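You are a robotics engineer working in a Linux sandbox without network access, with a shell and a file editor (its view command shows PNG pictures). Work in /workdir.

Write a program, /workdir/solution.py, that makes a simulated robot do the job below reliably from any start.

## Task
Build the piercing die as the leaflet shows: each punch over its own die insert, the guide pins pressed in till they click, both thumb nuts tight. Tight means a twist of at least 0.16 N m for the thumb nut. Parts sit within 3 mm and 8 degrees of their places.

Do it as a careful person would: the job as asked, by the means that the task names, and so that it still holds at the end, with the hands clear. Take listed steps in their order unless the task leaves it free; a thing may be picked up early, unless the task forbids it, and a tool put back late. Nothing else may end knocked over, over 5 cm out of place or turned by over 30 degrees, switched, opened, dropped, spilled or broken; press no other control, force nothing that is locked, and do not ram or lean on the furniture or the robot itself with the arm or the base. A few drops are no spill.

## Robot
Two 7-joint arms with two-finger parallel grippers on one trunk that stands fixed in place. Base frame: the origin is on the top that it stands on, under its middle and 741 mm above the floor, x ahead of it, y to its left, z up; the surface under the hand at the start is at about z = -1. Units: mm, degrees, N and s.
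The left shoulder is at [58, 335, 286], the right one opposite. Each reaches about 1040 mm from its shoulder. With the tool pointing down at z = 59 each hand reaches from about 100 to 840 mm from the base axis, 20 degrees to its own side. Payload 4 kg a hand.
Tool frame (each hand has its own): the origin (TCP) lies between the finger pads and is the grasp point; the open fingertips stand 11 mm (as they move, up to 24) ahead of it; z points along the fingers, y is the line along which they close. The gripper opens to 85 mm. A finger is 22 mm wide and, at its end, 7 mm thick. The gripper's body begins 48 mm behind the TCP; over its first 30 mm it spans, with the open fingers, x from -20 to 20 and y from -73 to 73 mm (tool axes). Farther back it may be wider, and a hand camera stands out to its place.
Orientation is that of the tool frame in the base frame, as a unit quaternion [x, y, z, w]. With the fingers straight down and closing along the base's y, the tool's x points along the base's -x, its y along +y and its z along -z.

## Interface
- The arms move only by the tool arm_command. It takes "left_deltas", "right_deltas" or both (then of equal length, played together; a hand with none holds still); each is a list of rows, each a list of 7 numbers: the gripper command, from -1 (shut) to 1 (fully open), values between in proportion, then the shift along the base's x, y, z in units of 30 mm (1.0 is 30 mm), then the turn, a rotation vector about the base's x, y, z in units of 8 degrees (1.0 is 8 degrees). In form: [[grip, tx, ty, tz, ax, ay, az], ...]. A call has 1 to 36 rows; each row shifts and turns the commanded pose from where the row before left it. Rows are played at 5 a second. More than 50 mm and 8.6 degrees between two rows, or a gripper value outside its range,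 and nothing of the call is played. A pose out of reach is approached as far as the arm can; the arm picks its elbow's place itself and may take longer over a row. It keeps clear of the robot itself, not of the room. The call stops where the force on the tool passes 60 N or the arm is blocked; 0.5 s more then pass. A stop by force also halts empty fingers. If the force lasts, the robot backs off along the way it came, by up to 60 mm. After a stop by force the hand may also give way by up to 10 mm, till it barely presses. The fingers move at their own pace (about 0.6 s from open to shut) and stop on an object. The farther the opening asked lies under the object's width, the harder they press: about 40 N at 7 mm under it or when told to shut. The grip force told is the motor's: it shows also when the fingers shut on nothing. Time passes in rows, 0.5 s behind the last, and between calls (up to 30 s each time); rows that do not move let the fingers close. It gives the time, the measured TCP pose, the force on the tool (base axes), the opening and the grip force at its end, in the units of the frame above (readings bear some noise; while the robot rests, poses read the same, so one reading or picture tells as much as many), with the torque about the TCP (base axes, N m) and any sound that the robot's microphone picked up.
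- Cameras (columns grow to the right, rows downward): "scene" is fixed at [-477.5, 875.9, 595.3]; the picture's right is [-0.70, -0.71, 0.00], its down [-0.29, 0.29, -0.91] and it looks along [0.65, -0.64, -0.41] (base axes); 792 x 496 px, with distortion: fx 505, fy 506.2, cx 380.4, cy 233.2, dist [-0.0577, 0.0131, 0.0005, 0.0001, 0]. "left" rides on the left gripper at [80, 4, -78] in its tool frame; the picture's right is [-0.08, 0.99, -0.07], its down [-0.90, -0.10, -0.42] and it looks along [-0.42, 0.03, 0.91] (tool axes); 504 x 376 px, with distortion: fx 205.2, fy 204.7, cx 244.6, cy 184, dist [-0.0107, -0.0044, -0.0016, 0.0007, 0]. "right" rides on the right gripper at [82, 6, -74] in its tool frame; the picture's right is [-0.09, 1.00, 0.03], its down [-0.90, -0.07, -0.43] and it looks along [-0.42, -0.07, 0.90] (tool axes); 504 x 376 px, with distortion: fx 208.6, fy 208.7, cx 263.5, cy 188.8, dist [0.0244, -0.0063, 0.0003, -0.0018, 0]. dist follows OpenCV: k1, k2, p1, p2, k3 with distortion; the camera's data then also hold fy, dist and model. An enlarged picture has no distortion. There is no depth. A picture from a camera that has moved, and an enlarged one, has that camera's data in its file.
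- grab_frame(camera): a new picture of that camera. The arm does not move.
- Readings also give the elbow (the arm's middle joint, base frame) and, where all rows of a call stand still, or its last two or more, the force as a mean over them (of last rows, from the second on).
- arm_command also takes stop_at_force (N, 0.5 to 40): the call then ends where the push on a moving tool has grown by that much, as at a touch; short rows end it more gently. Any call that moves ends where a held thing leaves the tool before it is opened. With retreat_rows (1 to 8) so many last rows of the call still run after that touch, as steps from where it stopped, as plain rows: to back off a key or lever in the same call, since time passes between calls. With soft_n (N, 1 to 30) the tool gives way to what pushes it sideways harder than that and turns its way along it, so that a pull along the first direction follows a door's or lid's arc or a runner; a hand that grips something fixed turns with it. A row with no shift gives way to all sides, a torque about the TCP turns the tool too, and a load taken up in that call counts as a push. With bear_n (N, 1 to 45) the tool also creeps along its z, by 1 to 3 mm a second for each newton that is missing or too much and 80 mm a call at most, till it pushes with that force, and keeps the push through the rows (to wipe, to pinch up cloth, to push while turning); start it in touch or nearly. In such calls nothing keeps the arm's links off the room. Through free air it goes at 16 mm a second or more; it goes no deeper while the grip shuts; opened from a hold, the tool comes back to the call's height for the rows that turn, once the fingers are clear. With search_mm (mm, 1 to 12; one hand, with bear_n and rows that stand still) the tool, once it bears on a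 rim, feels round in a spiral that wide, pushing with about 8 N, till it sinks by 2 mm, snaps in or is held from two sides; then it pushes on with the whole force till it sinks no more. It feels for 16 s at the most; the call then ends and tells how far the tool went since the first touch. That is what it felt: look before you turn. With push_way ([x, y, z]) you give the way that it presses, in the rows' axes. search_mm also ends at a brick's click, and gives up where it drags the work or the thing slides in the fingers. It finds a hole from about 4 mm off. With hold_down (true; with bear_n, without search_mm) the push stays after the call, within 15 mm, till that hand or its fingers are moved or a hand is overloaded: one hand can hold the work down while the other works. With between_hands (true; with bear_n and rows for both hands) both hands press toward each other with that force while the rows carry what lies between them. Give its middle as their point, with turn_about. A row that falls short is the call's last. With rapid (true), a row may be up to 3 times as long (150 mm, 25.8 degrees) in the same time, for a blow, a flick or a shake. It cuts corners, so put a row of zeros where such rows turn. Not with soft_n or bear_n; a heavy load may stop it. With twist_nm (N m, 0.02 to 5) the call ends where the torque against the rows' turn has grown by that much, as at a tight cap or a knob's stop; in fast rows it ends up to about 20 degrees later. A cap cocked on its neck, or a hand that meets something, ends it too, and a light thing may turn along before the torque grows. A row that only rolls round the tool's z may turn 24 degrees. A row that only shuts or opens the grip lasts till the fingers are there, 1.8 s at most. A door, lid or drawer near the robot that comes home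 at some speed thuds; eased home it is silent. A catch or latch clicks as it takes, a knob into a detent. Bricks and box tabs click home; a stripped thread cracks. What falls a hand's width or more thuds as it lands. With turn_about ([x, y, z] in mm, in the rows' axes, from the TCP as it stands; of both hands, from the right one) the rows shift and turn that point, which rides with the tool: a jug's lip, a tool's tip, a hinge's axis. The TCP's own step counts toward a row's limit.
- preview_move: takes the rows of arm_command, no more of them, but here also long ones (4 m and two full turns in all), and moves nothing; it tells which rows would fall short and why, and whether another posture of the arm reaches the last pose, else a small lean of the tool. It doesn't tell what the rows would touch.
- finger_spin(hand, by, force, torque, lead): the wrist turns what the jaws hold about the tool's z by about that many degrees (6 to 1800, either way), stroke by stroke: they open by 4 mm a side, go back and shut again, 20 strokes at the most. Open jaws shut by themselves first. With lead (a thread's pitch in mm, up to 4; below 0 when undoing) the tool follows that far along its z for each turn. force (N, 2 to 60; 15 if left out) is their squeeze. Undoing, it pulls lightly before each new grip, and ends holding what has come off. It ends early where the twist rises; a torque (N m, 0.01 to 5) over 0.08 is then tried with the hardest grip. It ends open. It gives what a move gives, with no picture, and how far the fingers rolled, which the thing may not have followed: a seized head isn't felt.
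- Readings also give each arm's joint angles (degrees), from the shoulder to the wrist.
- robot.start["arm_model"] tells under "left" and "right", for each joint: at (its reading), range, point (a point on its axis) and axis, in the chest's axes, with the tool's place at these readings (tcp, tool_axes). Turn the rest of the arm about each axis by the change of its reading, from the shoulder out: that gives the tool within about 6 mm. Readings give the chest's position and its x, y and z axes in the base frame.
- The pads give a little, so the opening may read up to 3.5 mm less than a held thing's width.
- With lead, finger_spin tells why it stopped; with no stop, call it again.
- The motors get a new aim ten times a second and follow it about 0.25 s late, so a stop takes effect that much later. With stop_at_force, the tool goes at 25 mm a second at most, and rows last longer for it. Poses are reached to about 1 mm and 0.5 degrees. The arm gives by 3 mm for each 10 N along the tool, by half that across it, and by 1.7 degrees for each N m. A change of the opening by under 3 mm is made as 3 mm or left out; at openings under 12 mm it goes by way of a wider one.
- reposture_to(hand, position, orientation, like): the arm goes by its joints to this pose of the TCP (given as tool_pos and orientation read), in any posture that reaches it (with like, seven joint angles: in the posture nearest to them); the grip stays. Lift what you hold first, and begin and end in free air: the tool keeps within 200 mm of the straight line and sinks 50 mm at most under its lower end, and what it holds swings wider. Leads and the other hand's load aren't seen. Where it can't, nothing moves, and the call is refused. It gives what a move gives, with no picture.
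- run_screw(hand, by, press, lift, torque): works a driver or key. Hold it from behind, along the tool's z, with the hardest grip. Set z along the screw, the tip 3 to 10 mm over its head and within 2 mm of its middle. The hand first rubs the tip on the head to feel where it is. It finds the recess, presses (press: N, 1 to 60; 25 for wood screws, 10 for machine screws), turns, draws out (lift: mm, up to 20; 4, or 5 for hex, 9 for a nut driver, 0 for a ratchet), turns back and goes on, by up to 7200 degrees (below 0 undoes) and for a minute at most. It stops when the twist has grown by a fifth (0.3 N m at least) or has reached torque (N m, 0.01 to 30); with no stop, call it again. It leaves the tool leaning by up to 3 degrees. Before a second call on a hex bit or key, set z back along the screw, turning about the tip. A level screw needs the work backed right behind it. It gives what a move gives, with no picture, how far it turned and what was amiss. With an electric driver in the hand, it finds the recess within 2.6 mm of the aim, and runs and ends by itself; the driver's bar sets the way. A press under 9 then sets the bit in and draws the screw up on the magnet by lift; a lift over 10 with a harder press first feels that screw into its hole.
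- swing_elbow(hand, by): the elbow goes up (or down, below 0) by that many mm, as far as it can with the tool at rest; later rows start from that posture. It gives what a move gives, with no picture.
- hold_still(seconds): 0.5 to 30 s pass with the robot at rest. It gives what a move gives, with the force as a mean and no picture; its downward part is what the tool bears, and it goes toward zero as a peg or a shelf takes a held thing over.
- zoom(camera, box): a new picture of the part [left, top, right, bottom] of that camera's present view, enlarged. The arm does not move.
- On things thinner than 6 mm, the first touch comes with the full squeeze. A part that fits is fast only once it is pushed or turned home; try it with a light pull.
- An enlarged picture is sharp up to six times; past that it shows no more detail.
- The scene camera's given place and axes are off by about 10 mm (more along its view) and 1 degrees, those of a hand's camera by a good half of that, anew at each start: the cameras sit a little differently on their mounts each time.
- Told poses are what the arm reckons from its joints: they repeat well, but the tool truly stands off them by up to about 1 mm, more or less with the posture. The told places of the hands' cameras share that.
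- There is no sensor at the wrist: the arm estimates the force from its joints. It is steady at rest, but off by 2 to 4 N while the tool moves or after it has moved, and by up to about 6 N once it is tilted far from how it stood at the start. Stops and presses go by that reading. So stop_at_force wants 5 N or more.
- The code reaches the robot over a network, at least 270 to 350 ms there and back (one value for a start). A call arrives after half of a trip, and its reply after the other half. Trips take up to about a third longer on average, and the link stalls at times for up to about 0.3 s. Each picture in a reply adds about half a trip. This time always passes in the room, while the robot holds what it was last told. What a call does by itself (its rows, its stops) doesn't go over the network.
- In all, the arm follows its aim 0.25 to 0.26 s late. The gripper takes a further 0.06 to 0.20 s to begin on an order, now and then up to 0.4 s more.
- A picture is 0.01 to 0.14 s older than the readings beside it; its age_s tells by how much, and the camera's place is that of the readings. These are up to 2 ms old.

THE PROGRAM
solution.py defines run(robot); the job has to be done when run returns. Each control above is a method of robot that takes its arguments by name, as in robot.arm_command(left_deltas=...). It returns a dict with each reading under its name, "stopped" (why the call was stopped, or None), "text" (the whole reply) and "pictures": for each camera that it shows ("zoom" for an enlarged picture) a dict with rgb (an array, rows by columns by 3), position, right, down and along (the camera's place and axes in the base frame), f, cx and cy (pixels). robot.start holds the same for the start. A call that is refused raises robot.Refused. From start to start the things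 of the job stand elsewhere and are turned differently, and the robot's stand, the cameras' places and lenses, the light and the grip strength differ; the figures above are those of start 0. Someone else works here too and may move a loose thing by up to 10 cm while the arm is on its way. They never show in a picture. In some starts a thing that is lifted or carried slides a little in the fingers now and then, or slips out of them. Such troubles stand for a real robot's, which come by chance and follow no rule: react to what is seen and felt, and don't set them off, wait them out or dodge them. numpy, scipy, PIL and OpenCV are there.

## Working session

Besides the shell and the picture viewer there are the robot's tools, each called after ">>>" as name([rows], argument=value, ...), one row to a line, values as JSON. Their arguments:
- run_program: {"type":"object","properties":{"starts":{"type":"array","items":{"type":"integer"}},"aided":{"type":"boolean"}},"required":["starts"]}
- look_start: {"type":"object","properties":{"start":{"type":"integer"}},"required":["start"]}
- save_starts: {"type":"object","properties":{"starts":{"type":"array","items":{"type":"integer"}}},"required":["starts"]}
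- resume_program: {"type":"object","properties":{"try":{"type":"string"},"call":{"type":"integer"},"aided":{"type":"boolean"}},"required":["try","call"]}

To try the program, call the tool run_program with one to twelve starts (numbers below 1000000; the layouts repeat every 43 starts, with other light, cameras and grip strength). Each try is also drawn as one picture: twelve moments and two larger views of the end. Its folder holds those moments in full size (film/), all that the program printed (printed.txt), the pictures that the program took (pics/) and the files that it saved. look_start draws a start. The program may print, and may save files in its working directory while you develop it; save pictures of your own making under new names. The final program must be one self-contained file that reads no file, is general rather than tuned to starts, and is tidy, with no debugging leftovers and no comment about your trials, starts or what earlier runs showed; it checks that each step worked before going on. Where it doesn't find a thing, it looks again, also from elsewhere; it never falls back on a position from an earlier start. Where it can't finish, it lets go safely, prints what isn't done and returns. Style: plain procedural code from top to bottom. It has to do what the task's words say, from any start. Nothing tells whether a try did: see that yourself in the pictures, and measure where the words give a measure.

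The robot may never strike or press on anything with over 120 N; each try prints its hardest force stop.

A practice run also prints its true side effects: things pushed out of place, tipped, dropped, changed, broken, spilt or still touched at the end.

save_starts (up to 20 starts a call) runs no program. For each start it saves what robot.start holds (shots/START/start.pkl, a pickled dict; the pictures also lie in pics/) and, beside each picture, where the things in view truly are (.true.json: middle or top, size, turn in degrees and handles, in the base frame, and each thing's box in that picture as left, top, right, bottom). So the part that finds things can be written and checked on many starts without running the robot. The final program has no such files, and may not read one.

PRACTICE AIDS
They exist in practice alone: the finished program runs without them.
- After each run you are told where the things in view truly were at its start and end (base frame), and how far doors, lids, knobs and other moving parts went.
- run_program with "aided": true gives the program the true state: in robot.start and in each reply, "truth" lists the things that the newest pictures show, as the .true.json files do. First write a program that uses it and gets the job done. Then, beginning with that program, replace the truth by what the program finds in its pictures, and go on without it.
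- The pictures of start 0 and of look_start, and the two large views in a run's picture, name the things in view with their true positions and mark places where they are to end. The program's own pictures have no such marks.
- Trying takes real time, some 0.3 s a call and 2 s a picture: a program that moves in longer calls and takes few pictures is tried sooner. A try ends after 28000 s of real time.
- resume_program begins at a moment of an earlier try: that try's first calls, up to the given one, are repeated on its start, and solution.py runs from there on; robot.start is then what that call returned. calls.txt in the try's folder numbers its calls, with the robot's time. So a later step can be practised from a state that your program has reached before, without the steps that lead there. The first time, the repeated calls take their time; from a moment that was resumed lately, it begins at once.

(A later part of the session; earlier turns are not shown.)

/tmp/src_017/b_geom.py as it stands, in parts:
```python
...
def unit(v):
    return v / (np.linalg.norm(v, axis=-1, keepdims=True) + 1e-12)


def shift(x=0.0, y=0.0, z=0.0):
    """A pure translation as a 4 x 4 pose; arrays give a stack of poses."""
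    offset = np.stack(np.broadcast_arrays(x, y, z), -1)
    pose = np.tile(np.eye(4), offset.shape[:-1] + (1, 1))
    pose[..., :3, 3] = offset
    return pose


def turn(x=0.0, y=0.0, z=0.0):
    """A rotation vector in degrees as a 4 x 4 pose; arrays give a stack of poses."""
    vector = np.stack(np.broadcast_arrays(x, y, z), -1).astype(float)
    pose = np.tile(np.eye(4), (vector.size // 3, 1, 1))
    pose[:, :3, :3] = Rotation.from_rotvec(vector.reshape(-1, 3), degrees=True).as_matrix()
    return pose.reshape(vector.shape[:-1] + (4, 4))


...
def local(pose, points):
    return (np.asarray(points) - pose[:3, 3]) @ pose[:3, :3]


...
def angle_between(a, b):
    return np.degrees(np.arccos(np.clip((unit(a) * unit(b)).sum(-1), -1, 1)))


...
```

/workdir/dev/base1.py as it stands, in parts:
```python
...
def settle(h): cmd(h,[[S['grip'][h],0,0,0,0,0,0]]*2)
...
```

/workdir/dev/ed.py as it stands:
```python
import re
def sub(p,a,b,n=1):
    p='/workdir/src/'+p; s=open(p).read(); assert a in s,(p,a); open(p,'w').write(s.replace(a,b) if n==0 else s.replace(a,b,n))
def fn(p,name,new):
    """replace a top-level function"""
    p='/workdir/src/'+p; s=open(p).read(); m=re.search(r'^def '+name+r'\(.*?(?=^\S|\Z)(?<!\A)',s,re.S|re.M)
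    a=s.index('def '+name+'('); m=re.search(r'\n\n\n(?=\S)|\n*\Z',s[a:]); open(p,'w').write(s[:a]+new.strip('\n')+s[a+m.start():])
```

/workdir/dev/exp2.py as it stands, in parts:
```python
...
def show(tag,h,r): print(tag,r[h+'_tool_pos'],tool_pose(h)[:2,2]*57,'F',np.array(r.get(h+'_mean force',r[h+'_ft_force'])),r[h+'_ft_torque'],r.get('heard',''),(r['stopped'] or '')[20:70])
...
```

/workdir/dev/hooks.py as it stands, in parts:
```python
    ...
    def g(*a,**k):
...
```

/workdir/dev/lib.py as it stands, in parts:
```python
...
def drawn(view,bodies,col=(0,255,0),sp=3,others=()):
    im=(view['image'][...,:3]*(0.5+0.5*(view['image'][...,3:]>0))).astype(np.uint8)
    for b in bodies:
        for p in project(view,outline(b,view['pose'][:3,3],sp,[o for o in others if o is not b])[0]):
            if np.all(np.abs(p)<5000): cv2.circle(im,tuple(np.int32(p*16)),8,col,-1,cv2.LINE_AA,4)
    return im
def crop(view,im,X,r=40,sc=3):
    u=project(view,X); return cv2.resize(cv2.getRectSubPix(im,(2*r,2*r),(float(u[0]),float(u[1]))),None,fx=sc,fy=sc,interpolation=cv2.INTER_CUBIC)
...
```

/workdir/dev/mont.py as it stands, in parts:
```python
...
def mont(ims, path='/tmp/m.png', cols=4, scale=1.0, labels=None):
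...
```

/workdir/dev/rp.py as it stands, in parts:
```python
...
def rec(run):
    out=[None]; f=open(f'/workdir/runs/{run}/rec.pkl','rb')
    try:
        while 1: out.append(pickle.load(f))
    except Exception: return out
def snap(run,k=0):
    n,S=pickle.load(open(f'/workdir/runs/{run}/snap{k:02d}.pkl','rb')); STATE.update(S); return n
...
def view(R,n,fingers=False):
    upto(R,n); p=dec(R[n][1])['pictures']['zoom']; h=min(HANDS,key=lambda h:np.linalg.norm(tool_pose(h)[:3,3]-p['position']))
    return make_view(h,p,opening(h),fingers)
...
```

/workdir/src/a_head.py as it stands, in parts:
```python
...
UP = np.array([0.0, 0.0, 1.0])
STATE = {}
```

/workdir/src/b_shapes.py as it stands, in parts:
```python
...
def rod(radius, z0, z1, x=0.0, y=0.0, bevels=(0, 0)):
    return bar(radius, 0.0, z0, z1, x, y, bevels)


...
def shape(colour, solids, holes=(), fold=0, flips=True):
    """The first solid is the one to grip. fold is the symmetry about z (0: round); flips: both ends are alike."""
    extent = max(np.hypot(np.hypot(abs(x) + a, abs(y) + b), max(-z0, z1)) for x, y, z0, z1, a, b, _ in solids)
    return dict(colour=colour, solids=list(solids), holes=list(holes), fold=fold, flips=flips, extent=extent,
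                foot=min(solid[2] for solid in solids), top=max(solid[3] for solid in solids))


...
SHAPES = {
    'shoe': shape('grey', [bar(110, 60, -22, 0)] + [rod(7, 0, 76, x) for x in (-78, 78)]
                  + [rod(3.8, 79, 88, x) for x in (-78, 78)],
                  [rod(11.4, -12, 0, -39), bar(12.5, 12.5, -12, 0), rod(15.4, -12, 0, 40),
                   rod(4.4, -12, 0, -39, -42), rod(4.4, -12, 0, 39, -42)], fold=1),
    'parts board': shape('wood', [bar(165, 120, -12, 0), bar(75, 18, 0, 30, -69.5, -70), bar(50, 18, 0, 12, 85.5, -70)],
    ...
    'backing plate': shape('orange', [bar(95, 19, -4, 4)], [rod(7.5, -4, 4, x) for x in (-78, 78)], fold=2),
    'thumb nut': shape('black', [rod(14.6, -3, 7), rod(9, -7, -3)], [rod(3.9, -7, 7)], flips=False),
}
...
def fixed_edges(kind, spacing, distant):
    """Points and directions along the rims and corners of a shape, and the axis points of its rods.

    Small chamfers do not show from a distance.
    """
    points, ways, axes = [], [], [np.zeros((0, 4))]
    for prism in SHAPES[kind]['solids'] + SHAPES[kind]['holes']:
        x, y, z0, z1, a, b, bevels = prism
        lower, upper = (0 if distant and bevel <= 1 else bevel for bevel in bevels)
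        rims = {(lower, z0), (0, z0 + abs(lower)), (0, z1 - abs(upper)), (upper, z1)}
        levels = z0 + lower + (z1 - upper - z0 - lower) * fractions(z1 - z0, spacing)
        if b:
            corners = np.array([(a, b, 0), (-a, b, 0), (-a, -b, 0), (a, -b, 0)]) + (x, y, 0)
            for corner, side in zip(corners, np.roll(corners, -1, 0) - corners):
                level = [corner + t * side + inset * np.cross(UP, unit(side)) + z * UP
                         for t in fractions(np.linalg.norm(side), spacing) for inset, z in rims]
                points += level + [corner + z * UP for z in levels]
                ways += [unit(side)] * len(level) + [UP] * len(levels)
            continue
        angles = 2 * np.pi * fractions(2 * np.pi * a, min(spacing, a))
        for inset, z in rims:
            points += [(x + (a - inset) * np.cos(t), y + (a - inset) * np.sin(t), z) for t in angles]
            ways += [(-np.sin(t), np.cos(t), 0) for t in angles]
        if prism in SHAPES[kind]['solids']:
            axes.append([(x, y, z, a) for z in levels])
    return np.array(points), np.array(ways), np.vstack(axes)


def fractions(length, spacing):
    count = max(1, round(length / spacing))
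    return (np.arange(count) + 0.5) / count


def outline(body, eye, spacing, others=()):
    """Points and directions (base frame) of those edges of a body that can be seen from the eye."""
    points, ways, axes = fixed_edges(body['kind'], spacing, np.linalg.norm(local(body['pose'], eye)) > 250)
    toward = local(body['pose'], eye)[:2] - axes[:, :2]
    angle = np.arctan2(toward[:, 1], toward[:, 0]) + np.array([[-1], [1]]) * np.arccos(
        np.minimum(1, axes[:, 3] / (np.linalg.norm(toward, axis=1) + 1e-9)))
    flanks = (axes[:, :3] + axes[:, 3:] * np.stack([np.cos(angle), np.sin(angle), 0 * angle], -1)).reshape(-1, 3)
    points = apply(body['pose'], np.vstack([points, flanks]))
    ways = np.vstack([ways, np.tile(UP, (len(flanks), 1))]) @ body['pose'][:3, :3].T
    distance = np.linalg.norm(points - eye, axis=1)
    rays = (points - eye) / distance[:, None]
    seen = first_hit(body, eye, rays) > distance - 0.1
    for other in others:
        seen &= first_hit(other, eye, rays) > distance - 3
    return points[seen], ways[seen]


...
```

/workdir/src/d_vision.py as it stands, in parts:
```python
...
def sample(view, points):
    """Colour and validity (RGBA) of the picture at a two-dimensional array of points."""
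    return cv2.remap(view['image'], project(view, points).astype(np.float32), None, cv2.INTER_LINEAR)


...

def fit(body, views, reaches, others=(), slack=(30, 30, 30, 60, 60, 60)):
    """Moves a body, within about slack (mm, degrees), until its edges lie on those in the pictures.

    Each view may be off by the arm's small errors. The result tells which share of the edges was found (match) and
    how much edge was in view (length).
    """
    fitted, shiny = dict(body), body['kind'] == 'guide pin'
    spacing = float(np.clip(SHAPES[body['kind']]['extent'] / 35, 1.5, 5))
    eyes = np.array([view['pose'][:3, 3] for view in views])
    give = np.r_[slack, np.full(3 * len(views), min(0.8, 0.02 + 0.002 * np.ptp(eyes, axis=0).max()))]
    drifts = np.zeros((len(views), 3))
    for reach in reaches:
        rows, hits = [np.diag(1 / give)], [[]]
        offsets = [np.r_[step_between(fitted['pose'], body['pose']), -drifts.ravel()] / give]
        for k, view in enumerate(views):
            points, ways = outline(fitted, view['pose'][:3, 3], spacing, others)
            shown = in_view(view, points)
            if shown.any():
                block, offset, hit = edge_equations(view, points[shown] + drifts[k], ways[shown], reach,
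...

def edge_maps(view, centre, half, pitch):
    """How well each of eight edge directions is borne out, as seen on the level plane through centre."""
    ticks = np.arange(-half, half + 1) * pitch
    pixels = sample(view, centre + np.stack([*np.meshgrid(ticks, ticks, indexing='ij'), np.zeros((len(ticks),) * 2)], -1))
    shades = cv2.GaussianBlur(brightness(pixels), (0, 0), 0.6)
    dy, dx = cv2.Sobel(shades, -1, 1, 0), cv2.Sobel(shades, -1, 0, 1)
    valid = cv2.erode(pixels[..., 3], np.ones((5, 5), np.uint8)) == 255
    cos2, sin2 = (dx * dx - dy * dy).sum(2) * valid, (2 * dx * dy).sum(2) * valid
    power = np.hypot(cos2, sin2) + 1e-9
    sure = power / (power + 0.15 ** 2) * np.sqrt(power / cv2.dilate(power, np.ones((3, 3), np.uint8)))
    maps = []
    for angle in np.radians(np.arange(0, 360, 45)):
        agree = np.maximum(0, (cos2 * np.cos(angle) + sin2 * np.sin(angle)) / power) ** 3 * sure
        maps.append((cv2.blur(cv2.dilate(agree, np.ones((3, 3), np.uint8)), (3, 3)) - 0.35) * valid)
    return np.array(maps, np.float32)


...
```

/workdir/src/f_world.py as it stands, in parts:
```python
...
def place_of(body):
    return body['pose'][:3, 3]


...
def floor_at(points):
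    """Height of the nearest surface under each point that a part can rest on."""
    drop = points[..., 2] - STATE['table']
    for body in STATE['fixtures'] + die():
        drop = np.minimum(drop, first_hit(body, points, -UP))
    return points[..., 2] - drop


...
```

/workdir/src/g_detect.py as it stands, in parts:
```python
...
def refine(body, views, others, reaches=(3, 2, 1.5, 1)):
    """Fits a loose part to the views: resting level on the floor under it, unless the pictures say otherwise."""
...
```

View /tmp/m.png

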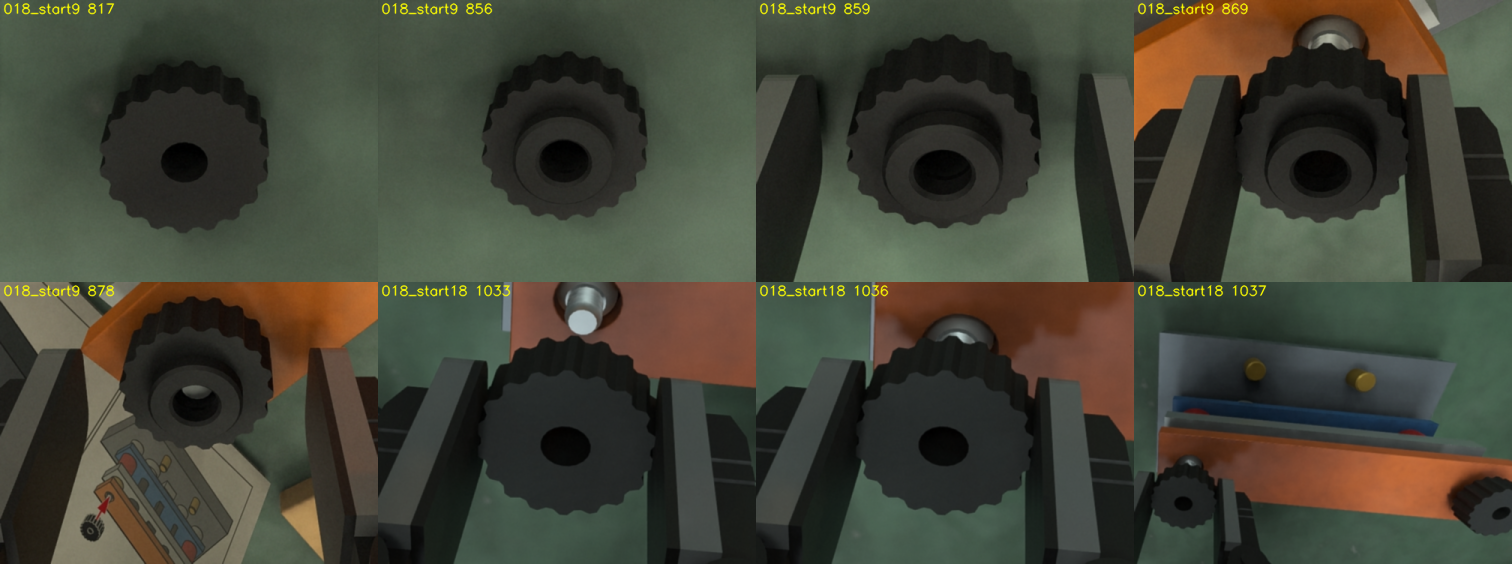

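```bash
cd /workdir/dev; sed -n 55,113p ../src/d_vision.py; cat > /tmp/v.py <<'EOF'
exec(open('/workdir/dev/rp.py').read())
import re
for run in ('018_start9','018_start18','018_start1','018_start3'):
    R=rec(run); snap(run,17)
    for l in open(f'/workdir/runs/{run}/log.txt'):
        if 'recheck <thumb' in l:
            ns=[int(a) for a in re.findall(r'v(\d+)',l)]; X=np.array([float(a) for a in re.findall(r'nut \[(\S+) (\S+) (\S+)',l)[-1]]); V=[view(R,n) for n in ns]
            X[2]=floor_at(X+10*UP)+7; out=[]
            for f in (0,180):
                b=refine(dict(kind='thumb nut',pose=shift(*X)@turn(x=f)),V,[],(2.5,1.5,1,.6,.4)); out.append('%s t%.0f m%.2f/%d'%(place_of(b)-X,angle_between(b['pose'][:3,2],UP),b['match'],b['length']))
            print(run,ns,*out)
EOF
python /tmp/v.py
```

```text
    warps = [np.diag([view['f'], view['f'], 1]) @ view['pose'][:3, :3].T @ tile['pose'][:3, :3]
             @ np.c_[np.eye(3, 2), np.r_[-tile['centre'], tile['f']]] for tile in tiles]
    frame = np.array([[(0, 0), (504, 0), (0, 376), (504, 376)]], float)
    corners = np.clip(np.hstack([cv2.perspectiveTransform(frame, warp) for warp in warps])[0], -480, 480)
    view['centre'] = -corners.min(0)
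    size = tuple(np.ptp(corners, axis=0).astype(int).tolist())
    total, weights = 0, 1e-3
    for tile, warp in zip(tiles, warps):
        warp = np.c_[np.eye(3, 2), np.r_[view['centre'], 1]] @ warp
        inside = cv2.distanceTransform(np.pad(tile['image'][2:-2, 2:-2, 3], 2), cv2.DIST_L2, 3)
        weight = cv2.warpPerspective(inside, warp, size)[..., None]
        total = total + weight * cv2.warpPerspective(tile['image'], warp, size)
        weights = weights + weight
    view['image'] = np.round(total / weights).astype(np.uint8)
    view['image'][..., 3:] = 255 * (weights > 3)
    return view


def find_edges(view, points, ways, reach, shiny):
    """Looks across each edge for a step in the picture; on a shiny thing a step in hue counts most.

    Gives the direction looked along, the step's offset in mm, how sure it is (0 to 1), which points are in view,
    and the size of a pixel there.
    """
    rays = points - view['pose'][:3, 3]
    across = unit(np.cross(rays, ways))
    along = unit(np.cross(across, rays))
    pixel = np.maximum(rays @ view['pose'][:3, 2], 1)[:, None] / view['f']
    reach = np.maximum(reach, 1.5 * pixel)
    pitch = np.maximum(0.6 * pixel, reach / 14)
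    count = int((reach / pitch).max()) + 5
    ticks = np.arange(-count, count + 1)
    line = points[:, None] + (ticks * pitch)[..., None] * across[:, None]
    pixels = np.float32([sample(view, line + (k * pixel * along)[:, None]) for k in (-1.5, 0, 1.5)])
    valid = pixels[..., 3].min(0) == 255
    shades = pixels[..., :3] / (pixels[..., :3].mean((0, 2), keepdims=True) + 15)
    if shiny:
        shades = np.concatenate([0.25 * shades, 1.5 * hue(brightness(pixels))], -1)
    slope = np.linalg.norm((shades[:, :, 2:] - shades[:, :, :-2]).mean(0), axis=2)
    skew = np.linalg.norm(shades[2] - shades[0], axis=2)[:, 2:-2] * pitch / (1.5 * pixel)
    before, at, after = slope[:, :-2], slope[:, 1:-1], slope[:, 2:]
    rise = at - cv2.erode(slope, np.ones((1, 7), np.uint8))[:, 1:-1]
    offsets = (ticks[2:-2] + np.clip((before - after) / np.minimum(2 * (before + after) - 4 * at, -1e-9), -1, 1)) * pitch
    peaks = (at >= before) & (at > after) & (skew < 0.6 * at + 0.01) & valid[:, :-4] & valid[:, 4:]
    sure = peaks * rise ** 2 / (rise ** 2 + min(0.04, 2 * np.median(slope) + 0.005) ** 2)
    best = np.arange(len(points)), (sure * rise ** 0.3 * np.exp(-(offsets / reach) ** 2)).argmax(1)
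    return across, offsets[best], sure[best], valid[:, count - 2:count + 3].all(1), pixel[:, 0]


def edge_equations(view, points, ways, reach, pivot, shiny=False):
    """Weighted rows and offsets that tie a small motion about the pivot to the steps found in a picture."""
    across, offset, sure, valid, pixel = find_edges(view, points, ways, reach, shiny)
    spread = np.maximum(0.35 * reach, 0.6 * pixel)
    weight = sure * valid / np.sqrt(1 + (offset / spread) ** 4) / (0.2 + pixel)
    rows = np.c_[across, np.radians(np.cross(points - pivot, across))]
    hits = sure * np.exp(-(offset / np.maximum(0.5, pixel)) ** 2)
    return rows * weight[:, None], offset * weight, hits[valid]


018_start9 [744] [0.25 0.02 0.01] t0 m0.38/178 [ 0.86 -0.04 -0.  ] t180 m0.35/271
018_start9 [744, 747] [1.3  0.06 0.  ] t0 m0.38/370 [1.22 0.01 0.01] t180 m0.35/522
018_start9 [766] [ 0.15 -1.55  3.4 ] t1 m0.64/177 [ 0.23 -1.68 -0.01] t180 m0.38/268
018_start9 [766, 769] [0.01 0.14 1.42] t3 m0.54/355 [ 0.12 -0.03 -0.01] t180 m0.36/537
018_start9 [795] [-0.22  0.11  0.01] t0 m0.37/181 [ 0.47 -0.08  0.  ] t180 m0.34/253
018_start9 [795, 798] [ 2.2  -0.65  0.02] t0 m0.46/387 [ 2.32 -0.7   0.  ] t180 m0.38/505
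018_start9 [817] [-0.14 -0.39  1.1 ] t6 m0.52/181 [ 0.05 -0.05 -0.  ] t180 m0.36/268
018_start9 [817, 820] [0.08 0.08 1.71] t4 m0.53/357 [0.08 0.1  0.  ] t180 m0.37/538
018_start9 [856] [-0.03 -0.03  0.01] t0 m0.57/177 [ 0.31  0.38 -0.  ] t180 m0.49/270
018_start9 [856, 859] [0.04 0.06 0.02] t0 m0.55/354 [0.05 0.05 0.02] t180 m0.51/540
018_start18 [896] [-0.12 -0.04  1.4 ] t6 m0.49/178 [ 0.62  0.11 -0.  ] t180 m0.31/271
018_start18 [896, 899] [ 0.02 -0.    1.08] t5 m0.52/355 [ 0.65  0.12 -0.01] t180 m0.34/522
018_start18 [932] [-0.23  0.18  1.36] t5 m0.51/177 [ 0.87 -0.59 -0.01] t180 m0.30/270
018_start18 [932, 935] [ 0.11 -0.    1.24] t6 m0.51/354 [ 0.57 -0.34  0.01] t180 m0.34/520
018_start18 [954] [-0.35 -0.4   1.55] t11 m0.46/180 [-0.21 -0.04 -0.  ] t180 m0.32/268
018_start18 [960] [-0.21  0.5   1.53] t8 m0.45/181 [ 0.16 -0.27 -0.  ] t180 m0.29/271
018_start18 [966] [-0.34 -0.46  1.58] t10 m0.44/181 [-0.1  -0.16  0.  ] t180 m0.31/268
018_start18 [966, 969] [-0.16 -0.16  1.51] t6 m0.47/357 [ 0.04  0.1  -0.  ] t180 m0.31/538
018_start18 [995] [ 0.11 -0.05  1.44] t5 m0.47/178 [ 1.12 -0.31 -0.  ] t180 m0.30/271
018_start18 [995, 998] [ 0.17 -0.07  1.19] t6 m0.52/357 [ 0.83 -0.25  0.  ] t180 m0.35/523
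018_start18 [1017] [-0.19 -0.35  1.78] t8 m0.47/180 [ 0.12 -0.02 -0.  ] t180 m0.31/270
018_start18 [1023] [-0.35  0.41  1.34] t8 m0.48/181 [-0.33  0.29 -0.  ] t180 m0.31/270
018_start18 [1023, 1026] [-0.16  0.22  1.41] t6 m0.47/357 [-0.01 -0.06 -0.  ] t180 m0.32/540
018_start18 [1073] [ 0.05 -0.11  0.  ] t0 m0.49/178 [ 0.08 -0.13  3.43] t178 m0.40/264
018_start18 [1079] [ 3.12 -1.72  3.39] t0 m0.66/178 [ 1.8  -0.99  2.37] t178 m0.41/271
018_start18 [1085] [-0.31  0.24  4.58] t0 m0.58/178 [ 0.24 -0.17  0.  ] t180 m0.34/267
018_start18 [1085, 1088] [ 0.03 -0.08  3.82] t0 m0.57/354 [ 0.46 -0.3   0.01] t180 m0.34/532
018_start18 [1108] [-0.34 -0.17  1.96] t7 m0.46/181 [-0.18 -0.04 -0.  ] t180 m0.32/270
018_start18 [1108, 1111] [-0.02 -0.03  1.78] t5 m0.47/357 [ 0.07  0.1  -0.  ] t180 m0.32/540
018_start1 [763] [-0.02  0.09  0.  ] t0 m0.43/178 [ 0.2  -0.23 -0.  ] t180 m0.32/271
018_start1 [763, 766] [ 0.31 -0.42  1.44] t4 m0.57/364 [ 0.4  -0.6   0.02] t180 m0.39/522
018_start1 [785] [-0.72  0.31  1.58] t14 m0.44/181 [-0.14  0.07  0.  ] t180 m0.28/271
018_start1 [785, 788] [-0.01 -0.02  1.42] t8 m0.43/357 [ 0.02 -0.06  0.01] t180 m0.30/541
018_start1 [814] [-0.13  0.24  0.01] t0 m0.44/177 [ 0.12 -0.06 -0.  ] t180 m0.34/268
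018_start1 [814, 817] [-0.07  0.05  1.23] t5 m0.53/354 [ 0.14 -0.21  0.  ] t180 m0.35/529
018_start1 [836] [-0.31  0.23  1.71] t10 m0.45/181 [-0.14  0.17 -0.  ] t180 m0.30/270
018_start1 [842] [-0.02  0.07  0.  ] t0 m0.43/177 [ 0.02  0.02 -0.  ] t180 m0.33/268
018_start1 [848] [-0.32 -0.64  1.78] t14 m0.46/183 [-0.01 -0.15  0.  ] t180 m0.28/270
018_start1 [854] [-0.18  0.44  1.44] t9 m0.47/180 [-0.04  0.12 -0.  ] t180 m0.31/268
018_start1 [860] [-0.38 -0.63  1.61] t14 m0.47/181 [-0.09 -0.21  0.  ] t180 m0.29/270
018_start1 [860, 863] [-0.02  0.01  1.89] t8 m0.42/358 [0.09 0.11 0.  ] t180 m0.31/540
018_start3 [806] [ 0.03 -0.25  2.07] t10 m0.44/180 [0.09 0.22 0.01] t180 m0.28/270
018_start3 [806, 809] [0.07 0.22 0.01] t0 m0.35/354 [ 0.07  0.31 -0.  ] t180 m0.30/538
018_start3 [834] [-0.13  0.03  1.18] t5 m0.44/177 [ 0.19 -0.27  0.  ] t180 m0.29/270
018_start3 [834, 837] [ 0.26 -0.21  1.55] t1 m0.62/366 [ 0.51 -0.51 -0.01] t180 m0.30/519
018_start3 [855] [-0.11 -0.07  2.72] t0 m0.56/175 [ 0.14  0.19 -0.  ] t180 m0.33/268
018_start3 [855, 858] [-0.04 -0.02  2.04] t1 m0.56/352 [ 0.2   0.22 -0.  ] t180 m0.33/537
```

```bash
cd /workdir/dev; cat > /tmp/v.py <<'EOF'
exec(open('/workdir/dev/rp.py').read())
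ims=[]
for run,n,X,f in (('018_start9',859,(270.9,-82.3),180),('018_start9',820,(220.2,-79.0),0),('018_start9',856,(270.9,-82.3),180)):
    R=rec(run); snap(run,17); v=view(R,n); X=np.r_[X,STATE['table']+7]; b=dict(kind='thumb nut',pose=shift(*X)@turn(x=f)); print(place_of(v)-X)
    v['image'][...,:3]=np.clip(v['image'][...,:3]*2.6,0,255)
    ims.append(crop(v,drawn(v,[b],sp=1.5),X,150,1.7))
mont(ims,cols=3)
EOF
python /tmp/v.py; python - <<'EOF'
import json,glob
for f in sorted(glob.glob('/workdir/shots/9/pics/*.true.json')):
    d=json.load(open(f)); d=d if isinstance(d,list) else d.get('things',d)
    for t in d:
        if 'nut' in t['name']: print(t)
EOF
```

```text
[47.61 67.14 91.32]
[46.97 68.31 95.02]
[ 46.31  65.93 133.53]
```

View /tmp/m.png

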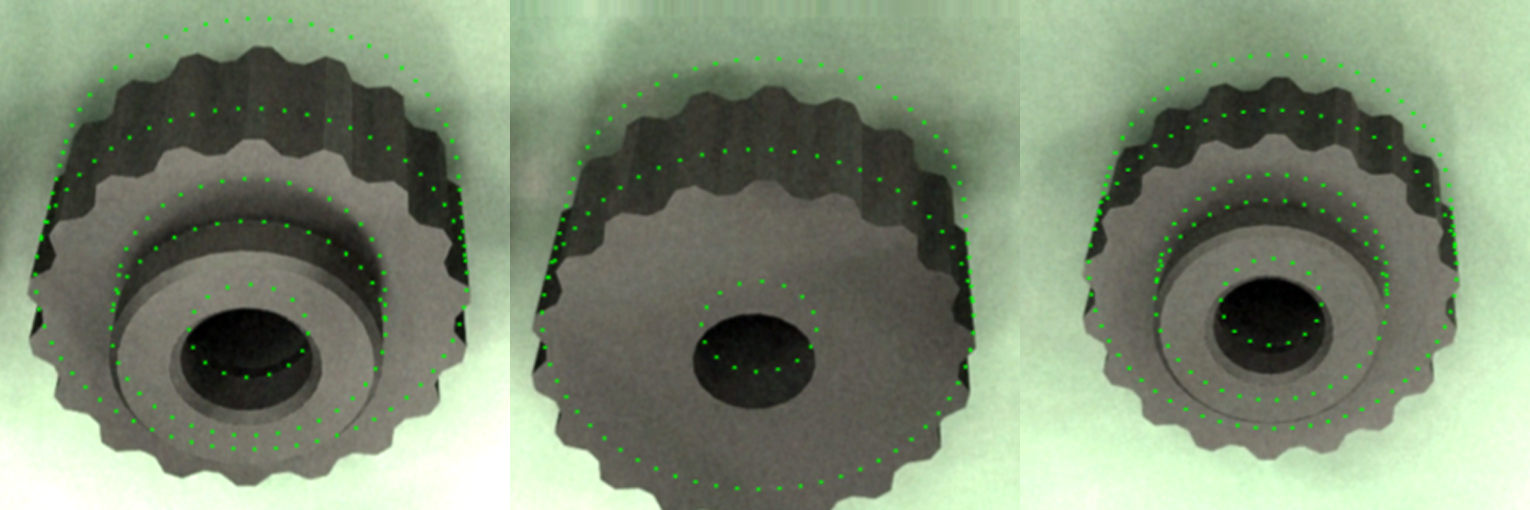

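```bash
cd /workdir/dev; cat > /tmp/v.py <<'EOF'
exec(open('/workdir/dev/rp.py').read())
ims=[]
def radial(v,c,z,r0,r1,th):
    rs=np.arange(r0,r1,.04); P=np.stack([c[0]+np.cos(th)[:,None]*rs,c[1]+np.sin(th)[:,None]*rs,np.full((len(th),len(rs)),z)],-1)
    I=np.log(np.float32(sample(v,P)[...,:3])+5); I=cv2.GaussianBlur(I,(0,0),3,sigmaY=.5); g=np.linalg.norm(np.gradient(I,axis=1),axis=2); return rs[g.argmax(1)]
def circ(v,c,z,r0,r1):
    th=np.radians(np.arange(0,360,1.)); c=np.array(c,float)
    for it in range(6):
        r=radial(v,c,z,r0,r1,th); A=np.c_[np.cos(th),np.sin(th),1+0*th]; w=np.ones(360)
        for _ in range(5): s=np.linalg.lstsq(A*w[:,None],r*w,rcond=None)[0]; w=1/(1+((r-A@s)/(.7 if r0>10 else .15))**2)
        c+=s[:2]
    return c,s[2],r
for run,n,X,f in (('018_start9',859,(270.9,-82.3),180),('018_start9',820,(220.2,-79.0),0),('018_start9',817,(220.2,-79.0),0)):
    R=rec(run); snap(run,17); v=view(R,n); t=STATE['table']; X=np.array(X)-2.5*unit(place_of(v)[:2]-X); print(n,'table',t)
    c,r,_=circ(v,X,t+14,2.5,5.5); print('bore',c,r)
    if f:
        print('hub',circ(v,c,t+14,7.5,9.5)[:2]); print('csk',circ(v,c,t+14,4.45,6)[:2])
    for z in ((9,10,11) if f else (14,)):
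        c2,r,rr=circ(v,c,t+z,13,15.8); print('rim',z,c2,r,np.percentile(rr,[5,15,50,85,95]))
    F=np.fft.rfft(rr); k=np.abs(F[5:]).argmax()+5; ph=(np.arange(360)*k+np.degrees(np.angle(F[k])))%360; print(k,np.array([np.median(rr[np.abs((ph-a+180)%360-180)<15]) for a in range(0,360,30)]))
EOF
python /tmp/v.py
```

```text
859 table -9.657654646364085
bore [269.52 -84.31] 4.319874465985774
hub (array([269.58, -84.14]), np.float64(8.905664418419065))
csk (array([269.1 , -84.89]), np.float64(4.978021105696705))
rim 9 [268.69 -85.43] 14.98937576773018 [14.16 14.28 14.96 15.36 15.4 ]
rim 10 [269.27 -84.66] 14.828344760501745 [14.   14.12 14.8  15.2  15.24]
rim 11 [269.85 -83.87] 14.665814874166756 [13.8  14.   14.64 15.04 15.12]
18 [15.02 15.02 14.9  14.44 14.16 14.   13.98 14.   14.12 14.54 14.88 15.02]
820 table -9.657654646364085
bore [218.35 -81.46] 4.131434221993957
rim 14 [218.46 -81.31] 14.863458090856966 [14.   14.16 14.84 15.24 15.28]
18 [15.2  15.2  15.1  14.66 14.34 14.18 14.16 14.2  14.36 14.68 15.08 15.2 ]
817 table -9.657654646364085
bore [218.78 -81.  ] 4.089543103594109
rim 14 [218.89 -80.88] 14.78463274305735 [13.96 14.08 14.76 15.16 15.2 ]
18 [15.12 15.14 15.04 14.56 14.28 14.08 14.08 14.1  14.22 14.62 15.   15.12]
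```

```bash
cd /workdir/dev; cat > /tmp/e3.py <<'EOF'
exec(open('/workdir/dev/ed.py').read())
sub('b_shapes.py',"""shape('black', [rod(14.6, -3, 7), rod(9, -7, -3)], [rod(3.9, -7, 7)], flips=False),""",
"""dict(shape('black', [rod(14.55, -3, 7), rod(9, -7, -3)], [rod(4.1, -7, 7, bevels=(-0.8, 0))], flips=False),
                      flutes=18),""")
sub('b_shapes.py',"""flips=flips, extent=extent,""","""flips=flips, flutes=0, extent=extent,""")
sub('b_shapes.py',"""        angles = 2 * np.pi * fractions(2 * np.pi * a, min(spacing, a))
        for inset, z in rims:
            points += [(x + (a - inset) * np.cos(t), y + (a - inset) * np.sin(t), z) for t in angles]
            ways += [(-np.sin(t), np.cos(t), 0) for t in angles]
""","""        angles = 2 * np.pi * fractions(2 * np.pi * a, min(spacing, a)) + [[0], [0.001]]
        flutes = SHAPES[kind]['flutes'] * (prism == SHAPES[kind]['solids'][0] and not distant)
        for inset, z in rims:
            radii = a - inset + np.clip(0.75 * np.sin(flutes * angles), -0.5, 0.5)
            rim, ahead = np.stack([x + radii * np.cos(angles), y + radii * np.sin(angles), z + 0 * angles], -1)
            points += list(rim)
            ways += list(unit(ahead - rim))
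""")
sub('b_shapes.py',"Small chamfers do not show","Flutes and small chamfers do not show")
sub('b_shapes.py',"""def outline(body""","""def is_distant(body, eye):
    return np.linalg.norm(local(body['pose'], eye)) > 250


def outline(body""")
sub('b_shapes.py',"spacing, np.linalg.norm(local(body['pose'], eye)) > 250)","spacing, is_distant(body, eye))")
sub('d_vision.py',"def fit(body, views, reaches, others=(), slack=(30, 30, 30, 60, 60, 60)):","def settle(body, views, reaches, others, slack):")
sub('d_vision.py',"def edge_maps(",'''def fit(body, views, reaches, others=(), slack=(30, 30, 30, 60, 60, 60)):
    """The body settled on the edges in the views; one with flutes is tried in several turns, where they show."""
    flutes = SHAPES[body['kind']]['flutes']
    if not flutes or all(is_distant(body, place_of(view)) for view in views):
        return settle(body, views, reaches, others, slack)
    best, twist = max(((settle(dict(body, pose=body['pose'] @ twist), views, reaches, others, slack), twist)
                       for twist in turn(z=360 / flutes * fractions(6, 1))), key=lambda tried: tried[0]['match'])
    return dict(best, pose=best['pose'] @ twist.T)


def edge_maps(''')
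EOF
python /tmp/e3.py; cat > /tmp/v.py <<'EOF'
exec(open('/workdir/dev/rp.py').read())
import re
for run in ('018_start9','018_start18','018_start1','018_start3'):
    R=rec(run); snap(run,17)
    for l in open(f'/workdir/runs/{run}/log.txt'):
        if 'recheck <thumb' in l:
            ns=[int(a) for a in re.findall(r'v(\d+)',l)]; X=np.array([float(a) for a in re.findall(r'nut \[(\S+) (\S+) (\S+)',l)[-1]]); V=[view(R,n) for n in ns]
            if len(ns)<2 and ns!=[856]: continue
            X[2]=floor_at(X+10*UP)+7; out=[]; t=time.time()
            for f in (0,180):
                b=refine(dict(kind='thumb nut',pose=shift(*X)@turn(x=f)),V,[],(2.5,1.5,1,.6,.4)); out.append('%s t%.0f m%.2f/%d'%(place_of(b)-X,angle_between(b['pose'][:3,2],UP),b['match'],b['length']))
            print(run,ns,*out,'%.1fs'%(time.time()-t))
EOF
python /tmp/v.py
```

```text
018_start9 [744, 747] [ 0.86 -0.08 -0.  ] t0 m0.36/342 [ 0.7  -0.13  0.01] t180 m0.33/510 0.3s
018_start9 [766, 769] [-0.11  0.29  1.85] t4 m0.59/327 [ 0.07  0.12 -0.  ] t180 m0.36/531 0.3s
018_start9 [795, 798] [ 1.85 -0.52  0.02] t0 m0.43/357 [ 1.44 -0.69 -0.01] t180 m0.40/496 0.3s
018_start9 [817, 820] [0.19 0.3  0.  ] t0 m0.45/325 [ 0.16 -0.07 -0.  ] t180 m0.38/534 0.4s
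018_start9 [856] [-1.15 -1.53  0.  ] t0 m0.43/162 [ 0.11 -0.03 -0.  ] t180 m0.49/268 0.2s
018_start9 [856, 859] [-1.01 -1.75  0.01] t0 m0.42/328 [ 0.03 -0.05 -0.  ] t180 m0.51/534 0.4s
018_start18 [896, 899] [0.27 0.07 1.24] t4 m0.46/324 [-0.07 -0.05 -0.02] t180 m0.32/516 0.3s
018_start18 [932, 935] [ 0.45 -0.28  0.01] t0 m0.39/336 [ 0.09 -0.09 -0.  ] t180 m0.32/517 0.3s
018_start18 [966, 969] [-0.09 -0.01  1.68] t6 m0.46/328 [-0.2  -0.06  0.  ] t180 m0.32/537 0.4s
018_start18 [995, 998] [ 0.59 -0.1   1.41] t5 m0.46/327 [-0.48 -0.02 -0.01] t180 m0.33/511 0.3s
018_start18 [1023, 1026] [-0.1   0.08  2.25] t3 m0.49/328 [-0.   -0.15 -0.01] t180 m0.32/535 0.4s
018_start18 [1085, 1088] [ 0.84 -0.61  0.03] t0 m0.79/337 [ 0.14 -0.16  0.01] t180 m0.35/541 0.4s
018_start18 [1108, 1111] [-0.25 -0.14  2.52] t2 m0.76/322 [0.02 0.16 0.  ] t180 m0.33/537 0.4s
018_start1 [763, 766] [ 0.24 -0.28  1.3 ] t3 m0.51/336 [ 0.43 -0.52  0.01] t180 m0.39/510 0.3s
018_start1 [785, 788] [ 0.4  -0.32  0.  ] t0 m0.35/324 [ 0.05 -0.06  0.01] t180 m0.33/534 0.4s
018_start1 [814, 817] [ 0.23 -0.29 -0.  ] t0 m0.44/325 [ 0.06 -0.14  0.01] t180 m0.35/522 0.3s
018_start1 [860, 863] [0.16 0.38 0.01] t0 m0.34/328 [0.02 0.15 0.01] t180 m0.31/537 0.4s
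018_start3 [806, 809] [0.02 0.16 0.  ] t0 m0.33/325 [-0.03  0.13 -0.  ] t180 m0.30/540 0.3s
018_start3 [834, 837] [-1.78  1.58  0.1 ] t0 m0.84/336 [ 0.3  -0.29  0.  ] t180 m0.30/516 0.3s
018_start3 [855, 858] [-0.52 -0.59  1.45] t1 m0.84/328 [ 0. -0.  0.] t180 m0.31/535 0.3s
```

```bash
cd /workdir/dev; grep -n "^def edge_maps" -A50 ../src/d_vision.py | cut -d- -f2- | tail -n +12
```

```text
    for angle in np.radians(np.arange(0, 360, 45)):
        agree = np.maximum(0, (cos2 * np.cos(angle) + sin2 * np.sin(angle)) / power) ** 3 * sure
        maps.append((cv2.blur(cv2.dilate(agree, np.ones((3, 3), np.uint8)), (3, 3)) - 0.35) * valid)
    return np.array(maps, np.float32)


def search(guesses, views, reach, step, lifts=(0,), others=(), touching=None):
    """Slides each guess, at each lift, over a level grid that spans reach (x, y) to either side; gives the best places first.

    With touching, only places count at which the body comes close to that point.
    """
    centre = np.mean([guess['pose'][:3, 3] for guess in guesses], 0)
    pitch = step / 2
    half = int((max(reach) + 1.6 * max(SHAPES[guess['kind']]['extent'] for guess in guesses)) / pitch) + 12
    xs, ys = (np.arange(-(r // step), r // step + 1) * step for r in reach)
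    scores = np.zeros((len(guesses), len(lifts), len(xs), len(ys)), np.float32)
    for view in views:
        eye, maps = view['pose'][:3, 3], edge_maps(view, centre, half, pitch).ravel()
        for guess, score in zip(guesses, scores):
            points, ways = outline(guess, eye, 2.5 * step, others)
            rays = points - eye
            across = np.cross(rays, ways)
            layer = np.round(np.arctan2(across[:, 1], across[:, 0]) * 8 / np.pi).astype(np.int32) % 8
            for k, lift in enumerate(lifts):
                grow = (eye[2] - centre[2]) / np.maximum(-rays[:, 2:] - lift, 1)
                i, j = (np.clip(np.round((eye[n] - centre[n] + (rays[:, n:n + 1] + ticks) * grow) / pitch) + half,
                                0, 2 * half).astype(np.int32) for n, ticks in enumerate((xs, ys)))
                score[k] += maps.take(((layer[:, None] * (2 * half + 1) + i) * (2 * half + 1))[:, :, None] + j[:, None]).sum(0)
    found = []
    for (guess, lift), score in zip(product(guesses, lifts), scores.reshape(-1, len(xs) * len(ys))):
        offsets = np.stack(np.meshgrid(xs, ys, lift, indexing='ij'), -1).reshape(-1, 3)
        if touching is not None:
            score -= np.maximum(distance_to(guess, touching - offsets) - 10, 0) * 10
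        found.append(dict(guess, pose=shift(*offsets[score.argmax()]) @ guess['pose'], score=score.max()))
    return sorted(found, key=lambda body: -body['score'])
```

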